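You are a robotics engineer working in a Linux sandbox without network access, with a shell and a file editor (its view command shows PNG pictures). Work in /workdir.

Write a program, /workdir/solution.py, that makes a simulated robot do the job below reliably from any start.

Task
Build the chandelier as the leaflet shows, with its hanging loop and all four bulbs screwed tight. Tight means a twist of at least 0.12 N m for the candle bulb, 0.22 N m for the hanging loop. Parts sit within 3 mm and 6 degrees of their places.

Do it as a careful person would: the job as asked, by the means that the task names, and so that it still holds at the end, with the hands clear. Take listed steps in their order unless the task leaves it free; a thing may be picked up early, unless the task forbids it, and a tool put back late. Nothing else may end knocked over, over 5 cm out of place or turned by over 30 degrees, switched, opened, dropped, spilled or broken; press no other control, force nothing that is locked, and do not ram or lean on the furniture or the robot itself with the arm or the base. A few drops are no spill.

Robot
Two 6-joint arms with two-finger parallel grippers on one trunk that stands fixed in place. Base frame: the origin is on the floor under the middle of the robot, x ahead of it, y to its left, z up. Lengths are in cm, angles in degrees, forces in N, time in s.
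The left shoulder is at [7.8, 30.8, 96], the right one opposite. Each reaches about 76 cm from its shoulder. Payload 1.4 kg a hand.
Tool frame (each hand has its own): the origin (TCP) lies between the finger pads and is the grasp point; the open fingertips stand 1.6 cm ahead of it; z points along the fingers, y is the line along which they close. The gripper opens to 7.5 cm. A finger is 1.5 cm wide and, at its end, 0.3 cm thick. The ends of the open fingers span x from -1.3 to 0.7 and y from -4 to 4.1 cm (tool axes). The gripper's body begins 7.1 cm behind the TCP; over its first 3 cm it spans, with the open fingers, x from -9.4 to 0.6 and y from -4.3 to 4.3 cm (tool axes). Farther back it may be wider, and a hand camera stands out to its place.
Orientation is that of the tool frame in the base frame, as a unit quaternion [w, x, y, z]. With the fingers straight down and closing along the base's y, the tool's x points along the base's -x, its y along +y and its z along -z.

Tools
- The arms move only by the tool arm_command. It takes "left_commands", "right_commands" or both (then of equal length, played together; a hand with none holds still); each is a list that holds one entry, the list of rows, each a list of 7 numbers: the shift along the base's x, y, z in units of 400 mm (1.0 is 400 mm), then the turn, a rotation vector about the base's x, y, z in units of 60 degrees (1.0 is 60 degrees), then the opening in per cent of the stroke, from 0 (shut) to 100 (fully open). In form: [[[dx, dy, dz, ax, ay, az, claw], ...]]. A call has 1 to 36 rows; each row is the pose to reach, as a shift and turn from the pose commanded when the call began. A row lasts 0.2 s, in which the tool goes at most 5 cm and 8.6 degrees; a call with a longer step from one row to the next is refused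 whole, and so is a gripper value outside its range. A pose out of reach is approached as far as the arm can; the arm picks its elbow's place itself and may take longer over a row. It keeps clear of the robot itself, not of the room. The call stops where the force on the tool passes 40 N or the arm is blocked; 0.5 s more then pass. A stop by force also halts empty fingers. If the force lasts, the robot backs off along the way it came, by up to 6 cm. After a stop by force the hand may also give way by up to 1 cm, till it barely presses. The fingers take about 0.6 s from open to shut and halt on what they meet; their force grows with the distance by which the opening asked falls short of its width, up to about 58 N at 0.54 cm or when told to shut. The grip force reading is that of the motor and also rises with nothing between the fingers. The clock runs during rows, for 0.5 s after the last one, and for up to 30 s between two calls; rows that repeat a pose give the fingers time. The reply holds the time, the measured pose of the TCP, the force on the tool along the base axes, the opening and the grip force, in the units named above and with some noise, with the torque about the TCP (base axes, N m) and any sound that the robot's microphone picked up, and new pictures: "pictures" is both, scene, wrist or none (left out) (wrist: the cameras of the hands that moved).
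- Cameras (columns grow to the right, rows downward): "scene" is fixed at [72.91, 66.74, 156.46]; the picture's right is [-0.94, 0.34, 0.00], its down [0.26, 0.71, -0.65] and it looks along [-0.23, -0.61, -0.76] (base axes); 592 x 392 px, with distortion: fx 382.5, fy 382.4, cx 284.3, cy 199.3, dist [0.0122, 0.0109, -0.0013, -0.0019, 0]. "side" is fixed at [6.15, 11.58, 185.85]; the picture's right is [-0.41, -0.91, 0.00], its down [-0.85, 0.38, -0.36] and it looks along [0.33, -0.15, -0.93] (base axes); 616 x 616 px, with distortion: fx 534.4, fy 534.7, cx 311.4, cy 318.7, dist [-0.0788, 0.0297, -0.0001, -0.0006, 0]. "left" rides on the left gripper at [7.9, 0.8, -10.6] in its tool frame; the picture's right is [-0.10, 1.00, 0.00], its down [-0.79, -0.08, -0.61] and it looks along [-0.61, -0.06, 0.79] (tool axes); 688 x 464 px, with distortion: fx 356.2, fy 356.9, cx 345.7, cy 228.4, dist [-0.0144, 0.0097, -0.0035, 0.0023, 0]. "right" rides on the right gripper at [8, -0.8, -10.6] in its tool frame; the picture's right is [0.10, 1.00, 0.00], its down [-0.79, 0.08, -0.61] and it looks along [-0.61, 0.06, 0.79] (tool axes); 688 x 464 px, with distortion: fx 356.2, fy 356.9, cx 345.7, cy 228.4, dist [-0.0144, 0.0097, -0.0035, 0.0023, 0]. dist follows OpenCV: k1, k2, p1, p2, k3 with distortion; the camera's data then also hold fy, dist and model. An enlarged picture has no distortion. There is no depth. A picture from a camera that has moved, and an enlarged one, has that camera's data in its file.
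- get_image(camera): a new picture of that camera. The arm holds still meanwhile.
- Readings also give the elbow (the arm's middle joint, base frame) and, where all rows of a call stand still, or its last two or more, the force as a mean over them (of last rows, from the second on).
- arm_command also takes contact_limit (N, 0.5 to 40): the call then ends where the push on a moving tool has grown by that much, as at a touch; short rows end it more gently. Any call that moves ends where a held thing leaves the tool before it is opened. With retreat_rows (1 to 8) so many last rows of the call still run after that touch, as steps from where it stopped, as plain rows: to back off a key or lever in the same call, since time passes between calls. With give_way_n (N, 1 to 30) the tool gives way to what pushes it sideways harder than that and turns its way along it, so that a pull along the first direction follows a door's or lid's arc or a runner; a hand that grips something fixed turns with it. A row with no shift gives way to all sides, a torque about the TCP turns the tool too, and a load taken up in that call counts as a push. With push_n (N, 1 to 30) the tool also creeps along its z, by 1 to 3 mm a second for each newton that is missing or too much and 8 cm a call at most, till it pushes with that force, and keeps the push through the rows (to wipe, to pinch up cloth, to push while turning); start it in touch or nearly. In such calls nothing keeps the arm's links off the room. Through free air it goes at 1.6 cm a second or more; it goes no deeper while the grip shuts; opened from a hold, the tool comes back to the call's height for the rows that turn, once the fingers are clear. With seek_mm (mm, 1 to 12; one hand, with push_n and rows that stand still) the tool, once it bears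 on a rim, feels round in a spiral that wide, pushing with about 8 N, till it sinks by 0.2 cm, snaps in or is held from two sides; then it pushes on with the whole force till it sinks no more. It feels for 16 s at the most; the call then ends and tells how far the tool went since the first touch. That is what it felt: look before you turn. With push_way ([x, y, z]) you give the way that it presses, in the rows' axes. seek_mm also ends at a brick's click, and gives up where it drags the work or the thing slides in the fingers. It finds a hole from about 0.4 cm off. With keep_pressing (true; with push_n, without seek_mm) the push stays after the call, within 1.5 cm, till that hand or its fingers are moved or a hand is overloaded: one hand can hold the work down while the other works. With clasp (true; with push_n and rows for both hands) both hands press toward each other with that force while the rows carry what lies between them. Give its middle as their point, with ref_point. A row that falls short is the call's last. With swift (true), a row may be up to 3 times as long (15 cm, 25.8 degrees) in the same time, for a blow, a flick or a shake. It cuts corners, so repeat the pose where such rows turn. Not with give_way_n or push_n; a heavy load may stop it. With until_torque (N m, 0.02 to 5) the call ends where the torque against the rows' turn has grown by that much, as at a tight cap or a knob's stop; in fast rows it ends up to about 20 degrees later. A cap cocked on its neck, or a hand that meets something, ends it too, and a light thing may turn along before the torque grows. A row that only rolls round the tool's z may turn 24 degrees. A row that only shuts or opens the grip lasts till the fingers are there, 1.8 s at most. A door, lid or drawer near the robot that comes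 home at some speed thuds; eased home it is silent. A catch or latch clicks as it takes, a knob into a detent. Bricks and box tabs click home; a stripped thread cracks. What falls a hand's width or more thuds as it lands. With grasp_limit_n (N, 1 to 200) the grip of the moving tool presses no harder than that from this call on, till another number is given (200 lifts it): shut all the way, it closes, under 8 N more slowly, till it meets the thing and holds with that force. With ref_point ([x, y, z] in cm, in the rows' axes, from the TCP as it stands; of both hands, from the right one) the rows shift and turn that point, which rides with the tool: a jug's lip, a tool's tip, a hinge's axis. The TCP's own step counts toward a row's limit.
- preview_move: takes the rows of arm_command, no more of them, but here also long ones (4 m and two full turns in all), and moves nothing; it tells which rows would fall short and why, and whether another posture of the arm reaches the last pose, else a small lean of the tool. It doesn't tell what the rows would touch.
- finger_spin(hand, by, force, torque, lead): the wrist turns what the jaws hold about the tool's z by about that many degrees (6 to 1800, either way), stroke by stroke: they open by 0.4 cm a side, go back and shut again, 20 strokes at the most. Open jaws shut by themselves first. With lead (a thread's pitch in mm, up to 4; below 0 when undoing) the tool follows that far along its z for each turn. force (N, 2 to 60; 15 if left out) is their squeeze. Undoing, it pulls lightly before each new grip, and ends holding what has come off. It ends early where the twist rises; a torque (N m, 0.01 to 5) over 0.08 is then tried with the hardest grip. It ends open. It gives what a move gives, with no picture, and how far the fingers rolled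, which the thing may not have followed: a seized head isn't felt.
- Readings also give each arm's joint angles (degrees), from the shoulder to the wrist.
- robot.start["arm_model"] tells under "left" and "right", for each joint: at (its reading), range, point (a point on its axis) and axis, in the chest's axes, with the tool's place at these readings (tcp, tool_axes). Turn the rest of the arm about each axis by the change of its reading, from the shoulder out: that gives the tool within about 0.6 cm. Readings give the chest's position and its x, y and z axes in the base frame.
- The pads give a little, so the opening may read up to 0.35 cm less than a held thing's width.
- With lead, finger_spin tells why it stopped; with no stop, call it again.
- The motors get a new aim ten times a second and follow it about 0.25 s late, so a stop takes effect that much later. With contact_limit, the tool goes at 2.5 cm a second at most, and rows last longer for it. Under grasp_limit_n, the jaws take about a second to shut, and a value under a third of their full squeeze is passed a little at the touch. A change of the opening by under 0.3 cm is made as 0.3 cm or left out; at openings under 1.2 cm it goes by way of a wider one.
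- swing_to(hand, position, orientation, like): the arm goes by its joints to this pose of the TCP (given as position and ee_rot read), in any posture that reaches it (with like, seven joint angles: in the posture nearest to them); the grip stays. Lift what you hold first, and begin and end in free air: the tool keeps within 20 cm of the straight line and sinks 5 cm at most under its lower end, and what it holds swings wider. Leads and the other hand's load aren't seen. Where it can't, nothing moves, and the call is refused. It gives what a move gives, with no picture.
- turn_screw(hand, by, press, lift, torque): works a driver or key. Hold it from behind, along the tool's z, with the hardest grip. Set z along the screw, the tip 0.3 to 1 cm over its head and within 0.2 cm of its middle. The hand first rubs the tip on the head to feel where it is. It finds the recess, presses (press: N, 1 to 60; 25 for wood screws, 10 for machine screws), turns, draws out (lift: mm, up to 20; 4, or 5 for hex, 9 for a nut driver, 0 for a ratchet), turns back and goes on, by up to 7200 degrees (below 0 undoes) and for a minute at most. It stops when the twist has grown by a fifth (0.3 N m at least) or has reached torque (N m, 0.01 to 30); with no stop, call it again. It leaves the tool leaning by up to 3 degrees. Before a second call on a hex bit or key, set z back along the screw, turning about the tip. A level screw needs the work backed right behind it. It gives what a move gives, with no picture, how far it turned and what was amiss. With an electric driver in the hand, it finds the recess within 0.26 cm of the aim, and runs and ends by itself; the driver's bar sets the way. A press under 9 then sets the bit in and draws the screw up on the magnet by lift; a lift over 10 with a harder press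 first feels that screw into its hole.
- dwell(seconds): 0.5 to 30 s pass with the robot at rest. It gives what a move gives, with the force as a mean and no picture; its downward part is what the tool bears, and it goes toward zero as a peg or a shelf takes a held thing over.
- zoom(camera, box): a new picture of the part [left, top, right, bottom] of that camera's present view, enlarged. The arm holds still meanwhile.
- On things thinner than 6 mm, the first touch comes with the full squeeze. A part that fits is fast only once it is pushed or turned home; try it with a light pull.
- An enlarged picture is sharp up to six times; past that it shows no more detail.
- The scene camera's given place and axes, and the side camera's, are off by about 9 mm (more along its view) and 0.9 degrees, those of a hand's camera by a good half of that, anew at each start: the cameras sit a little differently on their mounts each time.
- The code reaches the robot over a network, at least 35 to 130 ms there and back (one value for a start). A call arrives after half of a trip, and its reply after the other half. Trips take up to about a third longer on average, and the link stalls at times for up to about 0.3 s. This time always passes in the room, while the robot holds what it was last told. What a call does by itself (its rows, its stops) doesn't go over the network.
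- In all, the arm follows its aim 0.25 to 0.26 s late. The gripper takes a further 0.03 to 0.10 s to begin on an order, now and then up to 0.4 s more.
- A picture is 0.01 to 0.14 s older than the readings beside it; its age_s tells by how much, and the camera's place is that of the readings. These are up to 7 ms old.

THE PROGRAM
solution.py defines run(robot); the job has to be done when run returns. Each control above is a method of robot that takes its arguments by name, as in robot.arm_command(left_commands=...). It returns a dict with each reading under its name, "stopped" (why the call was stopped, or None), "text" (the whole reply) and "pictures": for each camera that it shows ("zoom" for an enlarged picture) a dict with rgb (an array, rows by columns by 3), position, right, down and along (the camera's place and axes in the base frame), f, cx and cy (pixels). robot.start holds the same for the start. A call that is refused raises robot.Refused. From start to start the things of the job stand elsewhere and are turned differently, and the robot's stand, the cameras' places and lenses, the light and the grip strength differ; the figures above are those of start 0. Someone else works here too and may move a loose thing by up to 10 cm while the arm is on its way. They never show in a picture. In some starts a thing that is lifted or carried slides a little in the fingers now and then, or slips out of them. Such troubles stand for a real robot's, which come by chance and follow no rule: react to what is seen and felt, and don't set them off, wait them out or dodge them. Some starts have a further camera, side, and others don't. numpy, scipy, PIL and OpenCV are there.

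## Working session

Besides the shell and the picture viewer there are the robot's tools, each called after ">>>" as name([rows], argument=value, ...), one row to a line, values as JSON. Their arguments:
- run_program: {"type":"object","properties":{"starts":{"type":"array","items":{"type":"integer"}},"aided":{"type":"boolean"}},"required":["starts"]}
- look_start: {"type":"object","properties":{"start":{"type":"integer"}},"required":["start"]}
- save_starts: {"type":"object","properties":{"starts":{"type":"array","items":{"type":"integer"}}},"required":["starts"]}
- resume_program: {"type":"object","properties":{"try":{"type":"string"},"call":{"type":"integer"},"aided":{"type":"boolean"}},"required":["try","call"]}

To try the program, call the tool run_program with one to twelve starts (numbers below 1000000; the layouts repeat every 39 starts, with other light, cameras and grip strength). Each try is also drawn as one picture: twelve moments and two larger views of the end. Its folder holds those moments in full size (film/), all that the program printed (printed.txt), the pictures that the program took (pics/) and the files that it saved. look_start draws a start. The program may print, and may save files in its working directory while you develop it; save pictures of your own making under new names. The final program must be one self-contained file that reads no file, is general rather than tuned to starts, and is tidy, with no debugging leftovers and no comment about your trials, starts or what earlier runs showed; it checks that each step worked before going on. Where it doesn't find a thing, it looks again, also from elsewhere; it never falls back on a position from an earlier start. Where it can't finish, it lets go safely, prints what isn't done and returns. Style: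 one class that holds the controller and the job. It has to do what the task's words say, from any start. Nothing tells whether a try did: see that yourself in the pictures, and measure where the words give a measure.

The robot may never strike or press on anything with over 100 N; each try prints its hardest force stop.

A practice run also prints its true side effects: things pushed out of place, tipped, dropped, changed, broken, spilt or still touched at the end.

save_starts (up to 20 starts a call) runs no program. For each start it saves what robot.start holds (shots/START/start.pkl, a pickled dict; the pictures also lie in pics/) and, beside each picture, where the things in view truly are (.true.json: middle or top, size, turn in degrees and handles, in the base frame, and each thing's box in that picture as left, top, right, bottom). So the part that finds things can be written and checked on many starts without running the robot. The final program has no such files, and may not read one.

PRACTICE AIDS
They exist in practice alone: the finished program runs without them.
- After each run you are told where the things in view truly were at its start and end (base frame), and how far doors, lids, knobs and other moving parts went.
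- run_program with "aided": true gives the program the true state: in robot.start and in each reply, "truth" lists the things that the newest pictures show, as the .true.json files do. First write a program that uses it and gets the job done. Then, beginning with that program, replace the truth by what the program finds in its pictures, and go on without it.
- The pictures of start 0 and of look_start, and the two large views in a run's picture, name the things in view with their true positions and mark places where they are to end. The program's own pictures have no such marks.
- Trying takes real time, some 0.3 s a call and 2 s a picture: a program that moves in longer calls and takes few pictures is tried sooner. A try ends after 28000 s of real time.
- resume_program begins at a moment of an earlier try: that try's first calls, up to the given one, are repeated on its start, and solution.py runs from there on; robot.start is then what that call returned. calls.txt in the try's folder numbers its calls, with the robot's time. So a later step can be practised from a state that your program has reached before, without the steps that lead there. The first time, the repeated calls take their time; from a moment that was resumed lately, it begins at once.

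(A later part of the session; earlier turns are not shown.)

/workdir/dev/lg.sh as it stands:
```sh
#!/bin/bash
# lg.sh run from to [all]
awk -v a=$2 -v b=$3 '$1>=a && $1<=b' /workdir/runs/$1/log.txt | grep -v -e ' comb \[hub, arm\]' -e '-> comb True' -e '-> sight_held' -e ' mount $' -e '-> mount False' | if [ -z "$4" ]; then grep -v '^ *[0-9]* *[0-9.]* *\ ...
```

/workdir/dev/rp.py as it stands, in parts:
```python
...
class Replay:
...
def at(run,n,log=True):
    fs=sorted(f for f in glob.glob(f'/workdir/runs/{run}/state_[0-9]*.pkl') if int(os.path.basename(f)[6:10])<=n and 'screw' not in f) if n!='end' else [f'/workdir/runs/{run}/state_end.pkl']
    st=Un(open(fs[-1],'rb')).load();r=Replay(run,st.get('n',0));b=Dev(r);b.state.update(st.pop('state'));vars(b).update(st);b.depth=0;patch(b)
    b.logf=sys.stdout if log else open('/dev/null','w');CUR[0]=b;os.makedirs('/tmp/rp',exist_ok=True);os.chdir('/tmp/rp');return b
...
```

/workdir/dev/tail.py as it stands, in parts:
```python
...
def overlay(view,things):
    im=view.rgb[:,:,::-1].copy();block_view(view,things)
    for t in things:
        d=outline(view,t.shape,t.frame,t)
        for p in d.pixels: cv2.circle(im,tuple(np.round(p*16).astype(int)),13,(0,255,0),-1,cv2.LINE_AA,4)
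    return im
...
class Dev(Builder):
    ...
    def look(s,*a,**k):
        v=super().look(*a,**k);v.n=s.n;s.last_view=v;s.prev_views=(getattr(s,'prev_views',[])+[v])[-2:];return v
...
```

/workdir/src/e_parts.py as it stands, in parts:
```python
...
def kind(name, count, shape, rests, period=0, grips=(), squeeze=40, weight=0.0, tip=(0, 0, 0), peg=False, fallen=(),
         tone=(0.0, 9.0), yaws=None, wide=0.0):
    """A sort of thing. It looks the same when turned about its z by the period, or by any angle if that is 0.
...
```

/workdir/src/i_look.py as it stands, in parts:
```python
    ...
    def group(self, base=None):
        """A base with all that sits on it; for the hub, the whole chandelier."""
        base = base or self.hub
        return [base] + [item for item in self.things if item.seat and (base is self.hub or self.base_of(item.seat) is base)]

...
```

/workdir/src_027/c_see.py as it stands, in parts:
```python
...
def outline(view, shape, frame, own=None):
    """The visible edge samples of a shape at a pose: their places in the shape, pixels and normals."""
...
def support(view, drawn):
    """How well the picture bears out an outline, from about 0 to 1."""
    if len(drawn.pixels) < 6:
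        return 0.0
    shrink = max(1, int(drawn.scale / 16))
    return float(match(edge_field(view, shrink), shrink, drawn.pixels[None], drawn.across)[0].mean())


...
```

```bash
cd /workdir/dev; for r in 028_start42 029_start10; do echo == $r; W=200 ./lg.sh $r 0 2000 all | grep -E "choose \{.*bulb|-> aim_at|^ *[0-9]+ +[0-9.]+ tip|feel_socket|fit sight_base|-> lower|height_of [-0-9N.]" | awk '/choose \{.*bulb/{f=1} f' | cut -c1-190 | awk '{ if ($3=="tip") printf "%s %s %s ", $4,$5,$6; else printf "\n%s ", $0 }' | head -150 | cut -c1-230 | awk 'NR<75'; done
```

```text
== 028_start42

 556 1065.4 -> choose {cost=2.13 item=bulb@[48.89 -41.48 75.67] seat=seat:bulb180 hand=right grasp=<[-.64 -. 5.04] tilt 45 yaw 0> opening=5.74 drop=0.86 yaw=255.00} cpu .5 
 564 1088.5 feel_socket 
 567 1090.5 fit sight_base .74 share .69 [-.09 . .08 .18 .11 .24] 
 567 1090.5 fit sight_base .74 share .69 [-.09 . .08 .18 .11 .24] 
 567 1090.5 -> aim_at <[23.57 -5.64 84.82] tilt 0 yaw -135> cpu .7 [.22 -.39 .1] [.02 -.05 -.08] [-.02 .04 -.26] [-.08 .36 -.36] 
 572 1103.2 -> feel_socket <[23.49 -5.28 84.82] tilt 0 yaw -135> cpu .8 [. . .14] [. . .14] [. . .14] 
 572 1103.2 -> lower True  
 576 1107.8 fit sight_base .55 share .28 [. -.28 .06 -.02 -.01 -.77] 
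 576 1107.8 fit sight_base .54 share .27 [-.16 -.12 .06 . .02 .59] 
 576 1107.8 fit height_of .48 share 1.00 [.05 .01 .88 .18 .67 .] 
 576 1107.8 -> height_of .88  
 578 1111.1 fit sight_base .62 share .74 [.02 .12 .04 -.06 -.02 .26] 
 578 1111.1 fit height_of .52 share .97 [.04 .03 .86 -.14 .02 .] 
 578 1111.1 -> height_of .86  
 627 1227.8 fit sight_base .64 share .69 [-.07 . .07 -.08 -. -.2] 
 627 1227.8 fit height_of .53 share .97 [.01 .03 .16 -.08 .11 .] 
 627 1227.8 -> height_of .16  
 627 1227.8 -> choose {cost=2.94 item=bulb@[54.56 -14.62 75.64] seat=seat:bulb0 hand=right grasp=<[-.78 . 4.85] tilt 60 yaw 180> opening=5.74 drop=0.86 yaw=60.00}  
 635 1248.9 feel_socket 
 638 1250.9 fit sight_base .62 share .49 [-.24 -.07 .17 .01 -.12 .09] 
 638 1250.9 fit sight_base .08 share .47 [-.02 .21 -.02 .01 .05 .02] 
 638 1250.9 -> aim_at <[41.01 12.12 84.95] tilt 0 yaw 46> cpu .9 [.01 -.22 -.18] [.27 -.66 -.05] [-.32 .04 -.18] [-.02 .04 -.51] [.26 -.2 -.69] 
 645 1267.7 -> feel_socket <[41.26 11.92 84.95] tilt 0 yaw 46> cpu 1.1 [. . -.19] [. . -.19] [. . -.19] 
 645 1267.7 -> lower True  
 649 1272.6 fit height_of .70 share .67 [.03 .01 .9 -.1 .25 .01] 
 649 1272.6 -> height_of .90  
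 652 1283.3 fit sight_base .60 share .64 [.12 .11 .04 -.01 -.11 -.57] 
 652 1283.3 fit height_of .40 share .96 [-.01 -.01 .73 -.54 -.02 .04] 
 652 1283.3 -> height_of .73  
 709 1401.3 fit sight_base .63 share .60 [-.05 -.02 .05 -.09 -.19 -1.06] 
 709 1401.3 fit height_of .50 share .98 [-. -.01 .15 .14 -.21 .01] 
 709 1401.3 -> height_of .15  
 709 1401.3 -> choose {cost=3.68 item=bulb@[61.73 -4.22 75.64] seat=seat:bulb-90 hand=right grasp=<[-.61 -.16 5.04] tilt 45 yaw 15> opening=4.44 drop=0.86 yaw=135.00}  
 717 1425.2 feel_socket 
 720 1427.2 fit sight_base .69 share .81 [-.03 -.06 .05 .07 -.04 -.04] 
 720 1427.2 fit sight_base .68 share .81 [-.02 -.07 .07 .03 -.08 -.07] 
 720 1427.2 -> aim_at <[41.09 -5.61 85.] tilt 0 yaw -45> cpu .6 [.07 -.62 -.09] [.02 .06 -.14] [.11 .1 -.34] [.33 -.14 -.76] 
 725 1440.4 -> feel_socket <[41.42 -5.75 85.] tilt 0 yaw -45> cpu .7 [. . -.26] [. . -.26] [. . -.26] 
 725 1440.4 -> lower True  
 729 1444.5 fit sight_base .52 share .28 [.24 -.14 . .01 -.03 -.7] 
 729 1444.5 fit sight_base .48 share .29 [. -.05 .02 -.02 .01 1.22] 
 729 1444.5 fit height_of .11 share 1.00 [. -.01 .99 .45 -.07 .01] 
 731 1449.4 fit sight_base .56 share .64 [-.01 .19 -.09 -.24 -.13 1.48] 
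 731 1449.4 fit height_of .49 share .94 [.01 . .61 .14 -.13 .] 
 731 1449.4 -> height_of .61  
 733 1452.2 fit sight_base .53 share .72 [-.04 .05 -.01 -.16 -.15 -.17] 
 733 1452.2 fit height_of .49 share .92 [-.01 .02 .65 .59 -.24 .01] 
 733 1452.2 -> height_of .65  
 735 1457.2 fit sight_base .71 share .67 [-.1 -.2 -.06 -.04 -.14 .74] 
 735 1457.2 fit height_of .61 share .96 [-.04 .02 .69 .18 -.13 -.] 
 735 1457.2 -> height_of .69  
 786 1572.0 fit sight_base .70 share .64 [-.06 .06 -.07 -.03 -.08 -1.31] 
 786 1572.0 fit height_of .60 share .97 [-.03 . .05 -.31 -.11 -.] 
 786 1572.0 -> height_of .05  
 786 1572.0 -> choose {cost=7.64 item=bulb@[43.13 -29.59 75.77] seat=seat:bulb90 hand=right grasp=<[-.35 . 4.6] tilt 60 yaw 180> opening=5.74 drop=0.86 yaw=-30.00}  
 793 1590.5 feel_socket 
 796 1592.6 fit sight_base .68 share .44 [-.13 -.05 .12 -.02 -.07 .02] 
 796 1592.6 fit sight_base .65 share .44 [-.16 .02 .08 -.04 -.01 .01] 
 796 1592.6 -> aim_at <[23.45 11.99 84.95] tilt 0 yaw 135> cpu .6 [.14 -.53 -.08] [-.05 -.13 -.44] [-.1 .26 -.48] 
 801 1605.0 feel_socket 
 804 1607.0 fit sight_base .68 share .44 [-.16 -.12 .15 -.01 -.13 .03] 
 804 1607.0 fit sight_base .28 share .44 [-.13 .23 -. .01 -.05 -.02] 
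 804 1607.0 -> aim_at <[23.27 11.87 84.97] tilt 0 yaw 135> cpu .6 [-.07 .65 -.06] [. .39 -.08] [. -.1 -.42] [-.09 -.05 -.63] 
 809 1620.4 -> feel_socket <[23.18 11.82 84.97] tilt 0 yaw 135> cpu .7 [. . -.13] [. . -.13] [. . -.13] 
 809 1620.4 -> lower True  
 813 1624.9 fit height_of .72 share .61 [.01 -.01 .78 .34 .21 .] 
 813 1624.9 -> height_of .78  
 816 1635.2 fit sight_base .48 share .67 [.15 .23 .02 -.12 .02 .19] 
 816 1635.2 fit height_of .50 share .96 [-.02 -.03 .77 -.23 .17 .] 
 816 1635.2 -> height_of .77  
 865 1744.9 fit sight_base .48 share .62 [-.02 -.06 -.02 -.12 -. -.56] 
 865 1744.9 fit height_of .50 share .98 [-.02 -.03 .01 -.14 .02 .] 
 865 1744.9 -> height_of .01  
== 029_start10

 617 1175.4 -> choose {cost=2.09 item=bulb@[44.24 50.78 75.69] seat=seat:bulb90 hand=left grasp=<[-.64 -. 5.04] tilt 45 yaw 0> opening=5.74 drop=0.86 yaw=120.00} cpu .5 
 625 1198.0 feel_socket 
 628 1200.0 fit sight_base .71 share .29 [.08 .09 -.01 .06 -.11 .36] 
 628 1200.0 fit sight_base .71 share .29 [.08 .09 -.01 .06 -.12 .35] 
 628 1200.0 -> aim_at <[24.64 10.4 84.85] tilt 0 yaw 135> cpu .8 [.28 .27 -.1] [.21 .38 .17] [-.04 .02 -.07] [.25 .2 -.38] 
 634 1214.6 -> feel_socket <[24.89 10.59 84.85] tilt 0 yaw 135> cpu 1.0 [. . .12] [. . .12] [. . .12] 
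 634 1214.6 -> lower True  
 638 1218.6 fit sight_base .72 share .31 [-.02 -.09 .05 -.02 .01 -.25] 
 638 1218.6 fit sight_base .72 share .31 [-.02 -.09 .05 -.02 .01 -.25] 
 638 1218.6 fit height_of .53 share 1.00 [.01 .01 .93 -.35 .17 -.] 
 638 1218.6 -> height_of .93  
 640 1222.2 fit sight_base .53 share .74 [.11 .02 -.09 .21 .03 .39] 
 640 1222.2 fit height_of .36 share .97 [-.03 .02 .73 -.38 .05 .05] 
 640 1222.2 -> height_of .73  
 689 1329.2 fit sight_base .57 share .62 [-.06 -.04 -.06 .16 .08 -1.3] 
 689 1329.2 fit height_of .34 share .97 [-.02 .01 .07 -.57 -.45 -.13] 
 689 1329.2 -> height_of .07  
 689 1329.2 -> choose {cost=3.25 item=bulb@[24.2 -39.47 75.64] seat=seat:bulb180 hand=right grasp=<[-.78 -. 4.85] tilt 60 yaw 0> opening=5.74 drop=0.86 yaw=255.00}  
 697 1348.8 feel_socket 
 700 1350.8 -> aim_at <[24.64 -7.24 84.81] tilt 0 yaw -135> cpu .5 [.19 -.26 -.02] [.23 -.26 .13] [.22 -.41 .15] [.04 -.17 -.17] [.27 -.25 -.42] 
 708 1369.0 -> feel_socket <[24.9 -7.48 84.81] tilt 0 yaw -135> cpu .8 [. . .08] [. . .08] [. . .08] 
 708 1369.0 -> lower True  
 712 1373.0 fit sight_base .65 share .55 [. .01 .05 -.06 -. .23] 
 712 1373.0 fit height_of .52 share 1.00 [-.01 -.03 .86 .56 .24 .01] 
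 712 1373.0 -> height_of .86  
 714 1376.9 fit sight_base .67 share .70 [.15 -.16 -.02 -.12 .05 -.] 
 714 1376.9 fit height_of .57 share .97 [-.06 .02 .74 .23 .35 -.] 
 714 1376.9 -> height_of .74  
 763 1489.0 fit sight_base .63 share .68 [-.1 .04 .04 -. .02 -.3] 
 763 1489.0 fit height_of .55 share .97 [-.01 .01 .13 .16 -.07 .02] 
 763 1489.0 -> height_of .13  
 763 1489.0 -> choose {cost=4.59 item=bulb@[47.15 -31.87 75.64] seat=seat:bulb-90 hand=right grasp=<[-.89 . 4.52] tilt 82 yaw 180> opening=5.74 drop=0.86 yaw=120.00}  
 770 1505.1 feel_socket 
 773 1507.0 fit sight_base .45 share .29 [-.08 -.3 .27 -.02 -.02 .01] 
 773 1507.0 fit sight_base .16 share .32 [-.08 -.28 .04 .03 .01 .] 
 773 1507.0 -> aim_at <[42.22 -7.59 84.91] tilt 0 yaw -45> cpu .5 [.06 -.47 -.02] [-.44 -.66 -.07] [.09 -.49 -.02] [.13 -.16 -.04] [.22 .22 -.12] [.07 .37 -.46] 
 783 1526.8 -> feel_socket SETBACK the right arm was stopped: stopped in row 3 (right hand): the force on t cpu .7 
 792 1540.8 -> choose {cost=5.78 item=bulb@[47.08 -31.6 75.63] seat=seat:bulb-90 hand=right grasp=<[-.89 . 4.52] tilt 82 yaw 180> opening=5.74 drop=0.86 yaw=120.00}  
 799 1554.7 feel_socket 
 802 1556.8 fit sight_base .41 share .29 [-.49 .08 .23 -. -.02 -.] 
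 802 1556.8 fit sight_base .16 share .32 [.15 -.03 .03 .04 -.02 .] 
 802 1556.8 -> aim_at <[41.74 -7.52 84.91] tilt 0 yaw -45> cpu .8 [-.27 -.67 -.18] [-.35 -.4 -.16] [-.19 -.15 -.15] [-.09 .01 -.14] [.03 .21 -.11] [.02 .2 -.24] 
 810 1577.3 feel_socket 
 813 1579.3 fit sight_base .22 share .28 [.04 .11 .26 -.03 . .] 
 813 1579.3 fit sight_base .15 share .30 [. .01 .06 .06 .01 -.] 
 813 1579.3 -> aim_at <[41.77 -7.4 84.92] tilt 0 yaw -45> cpu .6 [.25 .5 -.04] [-.11 .16 -.23] [-. -.06 -.23] [-.02 -.32 -.24] [-.45 -.64 -.42] [-.76 -.53 -1.3] 
 821 1596.0 feel_socket 
 824 1597.8 -> aim_at <[41.74 -7.52 84.68] tilt 0 yaw -45>  [-.32 -.88 -1.02] [-.7 -.61 -1.26] [-.31 -.88 -.98] [-.93 .01 -1.77] [-1.11 -.26 -2.14] 
 833 1619.0 feel_socket 
 836 1621.0 fit sight_base .15 share .22 [.2 -.23 .19 -.01 -. .] 
 836 1621.0 fit sight_base .07 share .24 [.07 -.06 -.02 . -.01 -.] 
 836 1621.0 -> aim_at <[41.94 -7.74 84.86] tilt 0 yaw -45> cpu .6 [.38 .66 .] [.23 .57 .01] [.17 .33 -.05] [.17 .05 -.05] [.14 -.14 -.06] [.01 -.47 -.24] [.09 -.17 -.22] 
 846 1642.3 feel_socket 
 849 1644.1 fit sight_base .27 share .20 [.61 -.23 .2 -.02 -.01 .] 
 849 1644.1 fit sight_base .01 share .24 [.05 -.03 -.03 . -.01 -.] 
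 849 1644.1 -> aim_at <[42.34 -7.74 84.87] tilt 0 yaw -45> cpu .8 [-.42 -.9 -1.06] [-.36 -.86 -.89] [-.09 -.56 -.2] [-.08 -.47 -.16] [-.09 -.11 -.18] [-.06 -.02 -.14] [.2 .19 -.15] [.31 .13 -.23] 
 869 1685.3 -> choose {cost=8.34 item=bulb@[47.04 -31.57 75.66] seat=seat:bulb-90 hand=right grasp=<[-.89 . 4.52] tilt 82 yaw 180> opening=5.74 drop=0.86 yaw=120.00}  
 877 1701.5 feel_socket 
 880 1703.6 fit sight_base .31 share .29 [.29 -.11 .15 .05 .03 .] 
 880 1703.6 fit sight_base .12 share .31 [-.01 -.07 .08 .01 -. -.] 
 880 1703.6 -> aim_at <[42.03 -7.63 84.81] tilt 0 yaw -45> cpu .7 [-.36 -.76 -1.08] [-.45 -.81 -.99] [-.49 -.69 -.92] [-.47 -.44 -1.49] [-.76 -.65 -2.29] 
 889 1725.2 feel_socket 
 892 1726.9 fit sight_base .30 share .27 [.22 -.14 .23 -.03 -.02 .] 
 892 1726.9 fit sight_base .24 share .28 [-.04 .02 .05 . .01 -.] 
 892 1726.9 -> aim_at <[41.95 -7.65 84.88] tilt 0 yaw -45> cpu .7 [.09 .68 -.29] [.22 .24 -.3] [.14 -.15 -.35] [-.22 -.37 -.7] [-.5 -.36 -1.45] 
 898 1741.5 -> feel_socket <[41.45 -8.01 84.88] tilt 0 yaw -45> cpu .8 [. . -.95] [. . -.95] [. . -.95] 
 898 1741.5 -> lower True  
 902 1745.4 fit height_of .05 share .60 [.01 . 1.03 .06 .27 .] 
 904 1749.8 fit sight_base .11 share .56 [-.03 .16 -.01 .04 .01 .18] 
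 906 1752.4 fit sight_base .31 share .88 [.1 .23 .01 .11 .07 49.84] 
 908 1765.6 fit sight_base .32 share .84 [-.02 .32 .03 .02 -.05 45.32] 
 910 1778.6 fit sight_base .29 share .83 [.12 .25 .02 -.02 -.02 45.18] 
 912 1792.1 fit sight_base .26 share .85 [.17 .18 .03 -.05 -.09 45.08] 
```

```bash
cd /workdir; cat src/c_see.py; sed -n 1,140p src/f_map.py
```

```text
# ---------------------------------------------------------------- pictures

CHANNELS = np.array([[0.33, 0.45, 0.22], [0.9, -0.9, 0.0], [0.4, 0.4, -0.8]], np.float32)
COARSE = (0.5, 0.4, 0.3, 0.2, 0.15)
FINE = (0.25, 0.2, 0.15, 0.1, 0.1, 0.06, 0.06, 0.04, 0.04)


def view_of(picture):
    """A picture as an ideal pinhole view."""
    rgb = picture["rgb"]
    f, cx, cy = picture["f"], picture["cx"], picture["cy"]
    if picture.get("dist") is not None:
        lens = np.array([[f, 0, cx], [0, picture.get("fy", f), cy], [0, 0, 1]])
        ideal = np.array([[f, 0, cx], [0, f, cy], [0, 0, 1]])
        maps = cv2.initUndistortRectifyMap(lens, np.array(picture["dist"], float), None, ideal,
                                           rgb.shape[1::-1], cv2.CV_32FC1)
        rgb = cv2.remap(rgb, *maps, cv2.INTER_CUBIC, borderMode=cv2.BORDER_REPLICATE)
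    u, _, v = np.linalg.svd(np.array([picture["right"], picture["down"], picture["along"]], float).T)
    return Record(rgb=rgb, f=f, centre=np.array([cx, cy]), size=np.array(rgb.shape[1::-1]),
                  frame=pose(picture["position"], u @ v), blockers=[], maps={})


def project(view, points):
    """Pixels and depths of points."""
    local = carry(inverse(view.frame), points)
    depth = np.maximum(local[..., 2], 0.5)
    return view.centre + view.f * local[..., :2] / depth[..., None], local[..., 2]


def in_sight(view, points, own=None, border=4):
    """Which points lie in the picture and behind none of the view's blockers."""
    pixels, depth = project(view, points)
    seen = (depth > 2) & (pixels > border).all(1) & (pixels < view.size - 1 - border).all(1)
    eye = view.frame[:3, 3]
    rays = unit(points - eye)
    for blocker in view.blockers:
        if blocker is not own:
            middle = carry(blocker.frame, blocker.shape.middle) - eye
            near = seen & (middle @ middle - (rays @ middle) ** 2 < blocker.shape.radius ** 2)
            if near.any():
                back = inverse(blocker.frame)
                seen[near] = ~hides(blocker.shape, carry(back, points[near]), carry(back, eye))
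    return seen


def outline(view, shape, frame, own=None):
    """The visible edge samples of a shape at a pose: their places in the shape, pixels and normals."""
    points, normals, valid = contour(shape, carry(inverse(frame), view.frame[:3, 3]))
    whole = valid.sum()
    valid[valid] = in_sight(view, carry(frame, points[valid]), own)
    pixels, depth = project(view, carry(frame, points[valid]))
    across = unit((normals[valid] @ frame[:3, :3].T @ view.frame[:3, :3])[:, :2])
    return Record(points=points[valid], pixels=pixels, across=across, share=len(pixels) / max(whole, 1),
                  scale=view.f / depth.mean() if len(depth) else 1.0)


def sample(image, pixels, border=cv2.BORDER_REPLICATE):
    pixels = np.asarray(pixels, np.float32)
    return cv2.remap(image, pixels, None, cv2.INTER_LINEAR, borderMode=border)


def tones(view, sigma=0.5):
    """The picture in lightness and two colour differences, blurred by about sigma pixels."""
    level = int(round(np.log2(max(sigma, 0.5))))
    if level not in view.maps:
        blurred = cv2.GaussianBlur(view.rgb.astype(np.float32), (0, 0), np.hypot(0.8, 2.0 ** level * (level >= 0)))
        view.maps[level] = cv2.transform(blurred, CHANNELS)
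    return view.maps[level]


def snap(view, drawn, reach):
    """For each drawn sample, the offset to the likeliest edge within reach (pixels) and its weight (0 to 1)."""
    stride = max(0.5, reach / 10)
    count = int(np.ceil(reach / stride)) + 2
    offsets = np.arange(-count, count + 1) * stride
    image = tones(view, stride * 0.9)
    pixels = drawn.pixels[:, None] + offsets[None, :, None] * drawn.across[:, None]
    along = (drawn.across @ [[0, 1], [-1, 0]])[:, None] * max(1.5, stride * 1.5)
    profile = (sample(image, pixels) + sample(image, pixels + along) + sample(image, pixels - along)) / 3
    slope = np.linalg.norm(profile[:, 2:] - profile[:, :-2], axis=2) / (2 * stride)
    clear = slope * max(1.0, stride) / (profile[:, 1:-1, 0] + 40) / 0.02
    clear = clear ** 2 / (1 + clear ** 2)
    middle = slope[:, 1:-1]
    peaks = (middle >= slope[:, 2:]) & (middle > slope[:, :-2])
    nearness = np.exp(-0.5 * (offsets[2:-2] / (0.6 * reach)) ** 2)
    best = (peaks * np.sqrt(middle) * clear[:, 1:-1] * nearness).argmax(1)
    rows = np.arange(len(best))
    before, at, after = slope[rows, best], slope[rows, best + 1], slope[rows, best + 2]
    fraction = np.clip(0.5 * (before - after) / np.minimum(before - 2 * at + after, -1e-6), -0.5, 0.5)
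    offset = offsets[best + 2] + fraction * stride
    return offset, clear[rows, best + 1] * peaks[rows, best] / (1 + (offset / (0.4 * reach)) ** 2) ** 2


def edge_field(view, shrink):
    """For each pixel of the shrunken picture: how clear an edge it has, and its direction as a doubled angle."""
    key = ("edges", shrink)
    if key not in view.maps:
        image = tones(view)
        if shrink > 1:
            image = cv2.resize(image, None, fx=1 / shrink, fy=1 / shrink, interpolation=cv2.INTER_AREA)
        dx, dy = (cv2.Sobel(image, cv2.CV_32F, k, 1 - k) / 8 / (image[..., :1] + 40) for k in (1, 0))
        xx, xy, yy = (cv2.transform(product, np.ones((1, 3))) for product in (dx * dx, dx * dy, dy * dy))
        clear = 1 / (xx + yy + 0.025 ** 2)
        view.maps[key] = np.dstack([(xx + yy) * clear, (xx - yy) * clear, 2 * xy * clear, np.ones_like(xx)])
    return view.maps[key]


def match(field, shrink, pixels, across):
    """How well edges with these normals agree with an edge field at the pixels, and whether they are in sight."""
    clear, cosine, sine, seen = cv2.split(sample(field, (pixels + 0.5) / shrink - 0.5, cv2.BORDER_CONSTANT))
    x, y = across.astype(np.float32).T
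    agree = 0.5 + 0.5 * (cosine * (x * x - y * y) + sine * (2 * x * y)) / (clear + 1e-6)
    agree *= agree
    return clear * (agree * agree - 0.27) / 0.73, seen


def support(view, drawn):
    """How well the picture bears out an outline, from about 0 to 1."""
    if len(drawn.pixels) < 6:
        return 0.0
    shrink = max(1, int(drawn.scale / 16))
    return float(match(edge_field(view, shrink), shrink, drawn.pixels[None], drawn.across)[0].mean())


def slide(view, drawn, reach, shrink):
    """The shift in pixels that lays the drawn edges best on the picture's, and how well."""
    count = int(np.ceil(reach / shrink))
    shifts = np.mgrid[-count:count + 1, -count:count + 1].reshape(2, -1).T.astype(np.float32)
    some = np.linspace(0, len(drawn.pixels) - 1, min(len(drawn.pixels), 200)).astype(int)
    pixels = drawn.pixels[some].astype(np.float32) + shifts[:, None] * shrink
    score = match(edge_field(view, shrink), shrink, pixels, drawn.across[some])[0].mean(1)
    score *= 1 - 0.2 * (shifts ** 2).sum(1) / count ** 2
    return shifts[score.argmax()] * float(shrink), float(score.max())


def leverage(view, points, across, pivot):
    """How far the samples move along their normals (pixels) for a nudge about the pivot."""
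    local = carry(inverse(view.frame), points)
    pull = np.c_[across, -(across * local[:, :2]).sum(1) / local[:, 2]] * (view.f / local[:, 2:])
    pull = pull @ view.frame[:3, :3].T
    return np.c_[pull, np.radians(np.cross(points - pivot, pull))]


def fit(views, shape, frame, spread, reaches=FINE, own=None, pivot=None, play=0.0):
    """Nudge a shape about a pivot, within the spread of each coordinate, till its outline lies on the views' edges.

    With play (cm) it is first slid that far over the first view."""
    centre = pose(shape.middle if pivot is None else pivot)
    prior, start = np.diag(np.array(spread, float) ** -2), frame @ centre
    for stage, reach in enumerate((0.1,) * bool(play) + tuple(reaches)):
        sliding = play > 0 and stage == 0
        pivot = frame @ centre
        stiffness, pull = prior.copy(), -prior @ gap(pivot, start)
        for view in views[:1] if sliding else views:
            drawn = outline(view, shape, frame, own)
            if len(drawn.pixels) >= 6:
                pixels = max(1.5, reach * drawn.scale)
                lever = leverage(view, carry(frame, drawn.points), drawn.across, pivot[:3, 3])
                if sliding:
                    shift = slide(view, drawn, play * drawn.scale, 1 + int(drawn.scale * max(0.07, play / 40)))[0]
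                    offset, weight, lever[:, 3:] = drawn.across @ shift, 1.0, 0.0
                else:
                    offset, weight = snap(view, drawn, pixels)
                weighted = lever.T * weight * min(1, 12 / reach / len(lever)) / (0.8 * pixels) ** 2
                stiffness, pull = stiffness + weighted @ lever, pull + weighted @ offset
        frame = nudge(pivot, np.linalg.solve(stiffness, pull)) @ inverse(centre)
    return frame


def rating_of(views, shape, frame, own=None):
    """The support for a shape at a pose over the views, and how many whole outlines of it they show."""
    drawings = [outline(view, shape, frame, own) for view in views]
    shares = sum(drawn.share for drawn in drawings)
    return sum(support(view, drawn) * drawn.share for view, drawn in zip(views, drawings)) / max(shares, 1e-3), shares


def best_fit(views, shape, frames, spread, reaches=FINE, own=None, **how):
    """The best of the fits that begin at these poses, with its rating and the outlines in sight."""
    fits = [fit(views, shape, frame, spread, reaches, own, **how) for frame in frames]
    return max(((frame, *rating_of(views, shape, frame, own)) for frame in fits),
               key=lambda result: result[1] * min(result[2], 0.8) ** 0.3)


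def aspect(shape, eye):
    """A few samples of the shape's outline as seen from about this direction."""
    key = tuple(np.floor(unit(eye - shape.middle) * 6) + 0.5)
    if key not in shape.aspects:
        points, normals, valid = contour(shape, shape.middle + unit(key) * max(40, 2 * shape.radius))
        some = np.flatnonzero(valid)
        some = some[np.linspace(0, len(some) - 1, min(len(some), 48)).astype(int)]
        shape.aspects[key] = np.array([points[some], normals[some]], np.float32)
    return shape.aspects[key]


def evidence(view, field, shrink, shape, frame, shifts):
    """For each shift of a shape's pose: the support in an edge field and the share of its outline in sight."""
    points, normals = aspect(shape, carry(inverse(frame), view.frame[:3, 3]))
    seen = inverse(view.frame) @ frame
    local, moves = carry(seen, points).astype(np.float32), (shifts @ view.frame[:3, :3]).astype(np.float32)
    zoom = np.float32(view.f) / np.maximum(local[:, 2] + moves[:, 2:], 1)
    pixels = np.dstack([(local[:, k] + moves[:, k:k + 1]) * zoom + np.float32(view.centre[k]) for k in (0, 1)])
    value, sight = match(field, shrink, pixels, unit((normals @ seen[:3, :3].T)[:, :2]))
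    return value.mean(1), sight.mean(1)


def wood(view):
    """For each pixel of the picture shrunk by four, whether it has the warm colour of the table."""
    if "wood" not in view.maps:
        red, _, blue = cv2.split(cv2.resize(view.rgb, None, fx=0.25, fy=0.25, interpolation=cv2.INTER_AREA) + 1e-3)
        warmth = (red - blue) / red * (red > 45)
        warm = warmth[warmth > 0.25]
        view.maps["wood"] = (warmth > (np.median(warm) - 0.12 if len(warm) else 0.25)).astype(np.float32)
    return view.maps["wood"]


# ---------------------------------------------------------------- finding things

SLACK = np.array([0.05, 0.05, 0.05, 0.08, 0.08, 0.08])
TILE = 16.0


def camera_pose(hand, joints, errors, play):
    return true_tool(hand, joints, errors, play) @ nudge(MOUNT[hand], errors[15:])


def camera_slopes(view, errors):
    """The camera's pose for a view by the arm's errors, and how it changes with each of them."""
    frame = camera_pose(view.hand, view.joints, errors, view.play)
    changed = [camera_pose(view.hand, view.joints, errors + 1e-3 * step, view.play) for step in np.eye(len(errors))]
    turns = np.array(changed)[:, :3, :3] @ frame[:3, :3].T
    shifts = np.array(changed)[:, :3, 3] - frame[:3, 3]
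    return frame, np.c_[shifts, np.degrees(turns[:, (2, 0, 1), (1, 2, 0)])].T / 1e-3


def block_view(view, things):
    """Tell a view what may hide things from it."""
    view.blockers = [Record(shape=hand_shape(view.opening), frame=view.frame @ inverse(view.mount))] + list(things)


def register(view, things, covariance):
    """Move a view's camera, as far as its covariance allows, till the known things lie on their edges."""
    block_view(view, things)
    drawings = [(item, outline(view, item.shape, item.frame, item)) for item in things]
    if sum(len(drawn.pixels) for _, drawn in drawings) < 30:
        return
    points = np.vstack([carry(item.frame, drawn.points) for item, drawn in drawings])
    drawn = Record(pixels=project(view, points)[0], across=np.vstack([drawn.across for _, drawn in drawings]))
    start, prior = view.frame, np.linalg.inv(covariance)

    def pull_toward(offset, weight):
        lever = -leverage(view, points, drawn.across, view.frame[:3, 3])
        weighted = lever.T * weight
        step = np.linalg.solve(prior + weighted @ lever, weighted @ offset - prior @ gap(view.frame, start))
        view.frame = nudge(view.frame, step)
        drawn.pixels = project(view, points)[0]

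    lever = leverage(view, points, drawn.across, start[:3, 3])
    reach = np.clip(4 * np.sqrt(((lever @ covariance) * lever).sum(1).mean()), 14, 90)
    shrink, centre, choices = 3 if reach > 30 else 2, drawn.pixels.mean(0), []
    for angle in np.arange(-int(reach / 18), int(reach / 18) + 1) * 1.6:
        spin = turn(Z * angle)[:2, :2]
        turned = Record(pixels=(drawn.pixels - centre) @ spin.T + centre, across=drawn.across @ spin.T)
        shift, score = slide(view, turned, reach, shrink)
        choices.append((score, turned.pixels + shift))
    target = max(choices, key=lambda choice: choice[0])[1]
    for _ in range(2):
        pull_toward(((target - drawn.pixels) * drawn.across).sum(1), 5 / len(points))
    for pixels in (9, 7, 6, 5, 4, 4, 3, 3, 2, 2):
        offset, weight = snap(view, drawn, pixels)
        pull_toward(offset, weight / pixels ** 2)


def trace(view, things, play=0):
    """Note in a view where it shows the edges of the things, and how well; each may be off by play pixels."""
    block_view(view, things)
    view.traces = []
    for item in things:
        drawn = outline(view, item.shape, item.frame, item)
        if drawn.share > 0.15 and len(drawn.pixels) >= 12 and drawn.scale > 4.5:
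            if play:
                drawn.pixels += slide(view, drawn, play, 1)[0]
            offset, weight = snap(view, drawn, 2.5)
            view.traces.append(Record(item=item, points=drawn.points, across=drawn.across, weight=weight,
                                      lines=(drawn.pixels * drawn.across).sum(1) + offset,
                                      support=support(view, drawn), share=drawn.share * min(1, drawn.scale / 9)))


def rate(views, things):
    """Rate each thing by the support that it has over the views."""
    for item in things:
        traces = [(t.support, t.share) for view in views for t in view.traces if t.item is item]
        supports, shares = np.reshape(traces, (-1, 2)).T
        item.sightings = shares.sum()
        item.rating = supports @ shares / (shares.sum() + 0.05)


def adjust(views, things, errors, rounds=3):
    """Bring the arms' errors, the views' cameras and the things' places into agreement with the traced edges.

    Returns the covariance of each arm's errors."""
    count = len(ERROR_MEAN)
    arms = {hand: np.arange(count) + count * k for k, hand in enumerate(SIDE)}
    places = {id(item): 2 * count + 6 * len(views) + 3 * k + np.arange(3) for k, item in enumerate(things)}
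    size = 2 * count + 6 * len(views) + 3 * len(things)
    for later in range(rounds):
        stiffness, pull = np.eye(size) * 1e-2, np.zeros(size)

        def add(index, lever, weight, miss):
            stiffness[np.ix_(index, index)] += (lever.T * weight) @ lever
            pull[index] += (lever.T * weight) @ miss

        for hand, index in arms.items():
            add(index, np.eye(count), ERROR_SPREAD ** -2, ERROR_MEAN - errors[hand])
        for k, view in enumerate(views):
            camera = 2 * count + 6 * k + np.arange(6)
            expected, slopes = camera_slopes(view, errors[view.hand])
            miss = gap(view.frame, expected)
            doubt = 1 + np.mean((miss / SLACK) ** 2) / 4 * (later > 0)
            add(np.r_[arms[view.hand], camera], np.c_[slopes, -np.eye(6)], SLACK ** -2 / doubt, miss)
            for t in view.traces:
                if id(t.item) in places and t.support > 0.15:
                    points = carry(t.item.frame, t.points)
                    miss = t.lines - (project(view, points)[0] * t.across).sum(1)
                    own = leverage(view, points, t.across, t.item.frame[:3, 3])[:, (0, 1, 5)]
                    own[:, 2] *= not is_round(t.item.kind, t.item.frame)
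                    weight = t.weight * min(1, 40 / len(points)) / (1 + (miss / 1.5) ** 2)
                    lever = np.c_[-leverage(view, points, t.across, view.frame[:3, 3]), own]
                    add(np.r_[camera, places[id(t.item)]], lever, weight, miss)
        step = np.linalg.solve(stiffness, pull)
        for hand, index in arms.items():
            errors[hand] = errors[hand] + step[index]
        for k, view in enumerate(views):
            view.frame = nudge(view.frame, step[2 * count + 6 * k:][:6])
        for item in things:
            x, y, yaw = step[places[id(item)]]
            item.frame = nudge(item.frame, np.array([x, y, 0, 0, 0, yaw]))
    held = np.linalg.inv(stiffness[:size - 3 * len(things), :size - 3 * len(things)])
    return {hand: held[np.ix_(index, index)] for hand, index in arms.items()}


def open_field(view):
    """A view's edges at about five pixels a cm, without those on or next to its blockers."""
    shrink = 2 if view.frame[2, 3] > TABLE + 26 else 3
    field = edge_field(view, shrink)
    v, u = np.mgrid[0:view.size[1]:6, 0:view.size[0]:6] + 2.5
    rays = np.c_[(np.c_[u.ravel(), v.ravel()] - view.centre) / view.f, np.ones(u.size)]
    free = in_sight(view, carry(view.frame, rays * 150), border=-6).reshape(u.shape).astype(np.float32)
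    free = cv2.resize(cv2.erode(free, np.ones((3, 3))), None, fx=6 / shrink, fy=6 / shrink)
    return field * free[:field.shape[0], :field.shape[1], None], shrink


def wood_share(view, points):
    """The share of the points in a view's picture that lie on the table's colour."""
    pixels = project(view, points[in_sight(view, points)])[0]
    return sample(wood(view), pixels[None] / 4).mean() if len(pixels) > 3 else 0.0
```

```bash
cd /workdir/dev; cat build.py | head -40; grep -n "def overlay" -A22 tail.py 2>/dev/null || ls; cat > /tmp/q.py <<'E'
from rp import *
import rp
rp.dump_state=lambda *a:None
np.set_printoptions(precision=2,suppress=True,linewidth=200)
b=at('029_start10',912,log=False)
r=Replay('029_start10',0)
def view_at(b,n,hand):
    k=n
    while r.rep[k][0]!='arm_command': k-=1
    b.state.update({a:v for a,v in r.rep[k][1].items() if a!='pictures'})
    b.robot.n=n-1
    return b.look(hand)
for n in (906,908,910,917,921):
    v=view_at(b,n,'right')
    print(n,[(t.kind.name[-5:],round(support(v,outline(v,t.shape,t.frame,t)),2),round(outline(v,t.shape,t.frame,t).share,1)) for t in b.group()])
    overlay(v,b.things,f'/tmp/rp/o{n}.png') if False else None
E
PYTHONPATH=$PYTHONPATH:. python /tmp/q.py
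```

```text
import glob,sys
def source(): return ''.join(open(f).read().rstrip('\n')+'\n\n\n' for f in sorted(glob.glob('/workdir/src/*.py'))).replace('\n\n\n    ','\n\n    ').rstrip('\n')+'\n'
def devsource(): return source()+'\n\n'+open('/workdir/dev/tail.py').read()
if __name__=='__main__':
    s=source() if sys.argv[1:]==['final'] else devsource()+'\n'.join(sys.argv[1:])+'\n'
    compile(s,'solution.py','exec');open('/workdir/solution.py','w').write(s)
18:def overlay(view,things):
19-    im=view.rgb[:,:,::-1].copy();block_view(view,things)
20-    for t in things:
21-        d=outline(view,t.shape,t.frame,t)
22-        for p in d.pixels: cv2.circle(im,tuple(np.round(p*16).astype(int)),13,(0,255,0),-1,cv2.LINE_AA,4)
23-    return im
24-def short(x):
25-    if isinstance(x,Record):
26-        if hasattr(x,'rests'): return x.name
27-        if hasattr(x,'rating'): return f'{x.kind.name.split()[-1]}@{middle_of(x)}'
28-        if hasattr(x,'mouth'): return f'seat:{x.kind.name.split()[-1]}{round(heading((x.base or x).frame[:3,0]))}'
29-        if hasattr(x,'rgb'): return 'view'
30-        return '{'+' '.join(f'{k}={short(v)}' for k,v in vars(x).items() if k not in('lane',))+'}'
31-    if isinstance(x,np.ndarray) and x.shape==(4,4): return f'<{x[:3,3]} tilt {np.degrees(np.arccos(min(1,abs(x[2,2])))):.0f} yaw {heading(x[:3,0]):.0f}>'
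32-    if isinstance(x,(float,np.floating)): return f'{x:.2f}'
33-    if isinstance(x,(list,tuple)): return '['+', '.join(short(y) for y in x[:4])+(']' if len(x)<5 else '...]')
34-    return str(x).replace('\n',' ')[:80]
35-class Dev(Builder):
36-    n=0;depth=0;last_view=None
37-    quiet=0;record=False
38-    def log(s,*a):
39-        if s.quiet: return
40-        s.logf.write(f'{s.n:4d} {s.state["t"]:6.1f} '+' '*s.depth+' '.join(str(x) for x in a)+'\n');s.logf.flush()
906 [('hub', 0.43, np.float64(0.3)), ('leeve', 0.2, np.float64(0.7)), (' bulb', 0.08, np.float64(0.9)), ('leeve', 0.0, np.float64(0.0)), ('e cup', -0.07, np.float64(0.7)), ('leeve', -0.09, np.float64(0.7)), ('ollar', 0.27, np.float64(0.7)), ('e cup', 0.0, np.float64(0.0)), ('e cup', 0.32, np.float64(0.7)), ('e cup', 0.09, np.float64(0.1)), ('cover', 0.39, np.float64(0.8)), ('leeve', -0.01, np.float64(0.4)), ('olumn', 0.48, np.float64(0.6)), (' bulb', 0.04, np.float64(0.9)), (' bulb', 0.06, np.float64(0.7)), (' loop', 0.36, np.float64(1.0)), ('arm', -0.07, np.float64(0.1)), ('arm', -0.24, np.float64(0.1)), ('arm', 0.59, np.float64(0.3)), ('arm', 0.09, np.float64(0.3))]
908 [('hub', 0.42, np.float64(0.3)), ('leeve', 0.36, np.float64(0.3)), (' bulb', 0.65, np.float64(0.1)), ('leeve', 0.02, np.float64(0.8)), ('e cup', -0.13, np.float64(0.2)), ('leeve', 0.01, np.float64(0.6)), ('ollar', 0.3, np.float64(0.7)), ('e cup', 0.34, np.float64(0.7)), ('e cup', 0.5, np.float64(0.4)), ('e cup', 0.12, np.float64(0.7)), ('cover', 0.33, np.float64(0.8)), ('leeve', 0.21, np.float64(0.7)), ('olumn', 0.34, np.float64(0.6)), (' bulb', -0.03, np.float64(0.9)), (' bulb', 0.17, np.float64(0.9)), (' loop', 0.44, np.float64(0.9)), ('arm', -0.06, np.float64(0.2)), ('arm', 0.24, np.float64(0.4)), ('arm', 0.63, np.float64(0.3)), ('arm',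 0.06, np.float64(0.2))]
910 [('hub', 0.39, np.float64(0.3)), ('leeve', 0.38, np.float64(0.7)), (' bulb', 0.1, np.float64(0.3)), ('leeve', 0.0, np.float64(0.5)), ('e cup', -0.08, np.float64(0.7)), ('leeve', 0.1, np.float64(0.7)), ('ollar', 0.16, np.float64(0.7)), ('e cup', 0.23, np.float64(0.2)), ('e cup', 0.33, np.float64(0.7)), ('e cup', -0.03, np.float64(0.2)), ('cover', 0.4, np.float64(0.8)), ('leeve', 0.08, np.float64(0.3)), ('olumn', 0.46, np.float64(0.6)), (' bulb', 0.03, np.float64(0.9)), (' bulb', 0.06, np.float64(0.9)), (' loop', 0.58, np.float64(1.0)), ('arm', 0.13, np.float64(0.2)), ('arm', 0.09, np.float64(0.2)), ('arm', 0.61, np.float64(0.3)), ('arm', 0.13, np.float64(0.3))]
917 [('hub', 0.52, np.float64(0.3)), ('leeve', 0.44, np.float64(0.7)), (' bulb', 0.27, np.float64(0.9)), ('leeve', 0.0, np.float64(0.0)), ('e cup', -0.04, np.float64(0.7)), ('leeve', 0.02, np.float64(0.7)), ('ollar', 0.37, np.float64(0.7)), ('e cup', 0.64, np.float64(0.0)), ('e cup', 0.41, np.float64(0.7)), ('e cup', 0.19, np.float64(0.5)), ('cover', 0.34, np.float64(0.7)), ('leeve', -0.01, np.float64(0.6)), ('olumn', 0.48, np.float64(0.6)), (' bulb', -0.09, np.float64(0.9)), (' bulb', 0.03, np.float64(0.8)), (' loop', 0.41, np.float64(1.0)), ('arm', 0.06, np.float64(0.1)), ('arm', 0.39, np.float64(0.4)), ('arm', 0.64, np.float64(0.3)), ('arm', 0.06, np.float64(0.3))]
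921 [('hub', 0.55, np.float64(0.3)), ('leeve', 0.38, np.float64(0.7)), (' bulb', 0.49, np.float64(0.9)), ('leeve', -0.12, np.float64(0.5)), ('e cup', -0.09, np.float64(0.7)), ('leeve', -0.09, np.float64(0.7)), ('ollar', 0.26, np.float64(0.7)), ('e cup', 0.2, np.float64(0.2)), ('e cup', 0.45, np.float64(0.7)), ('e cup', 0.07, np.float64(0.3)), ('cover', 0.39, np.float64(0.6)), ('leeve', 0.14, np.float64(0.2)), ('olumn', 0.42, np.float64(0.6)), (' bulb', -0.06, np.float64(0.9)), (' bulb', -0.04, np.float64(0.9)), (' loop', 0.46, np.float64(1.0)), ('arm', -0.1, np.float64(0.0)), ('arm', -0.12, np.float64(0.0)), ('arm', 0.73, np.float64(0.3)), ('arm', 0.12, np.float64(0.3))]
```

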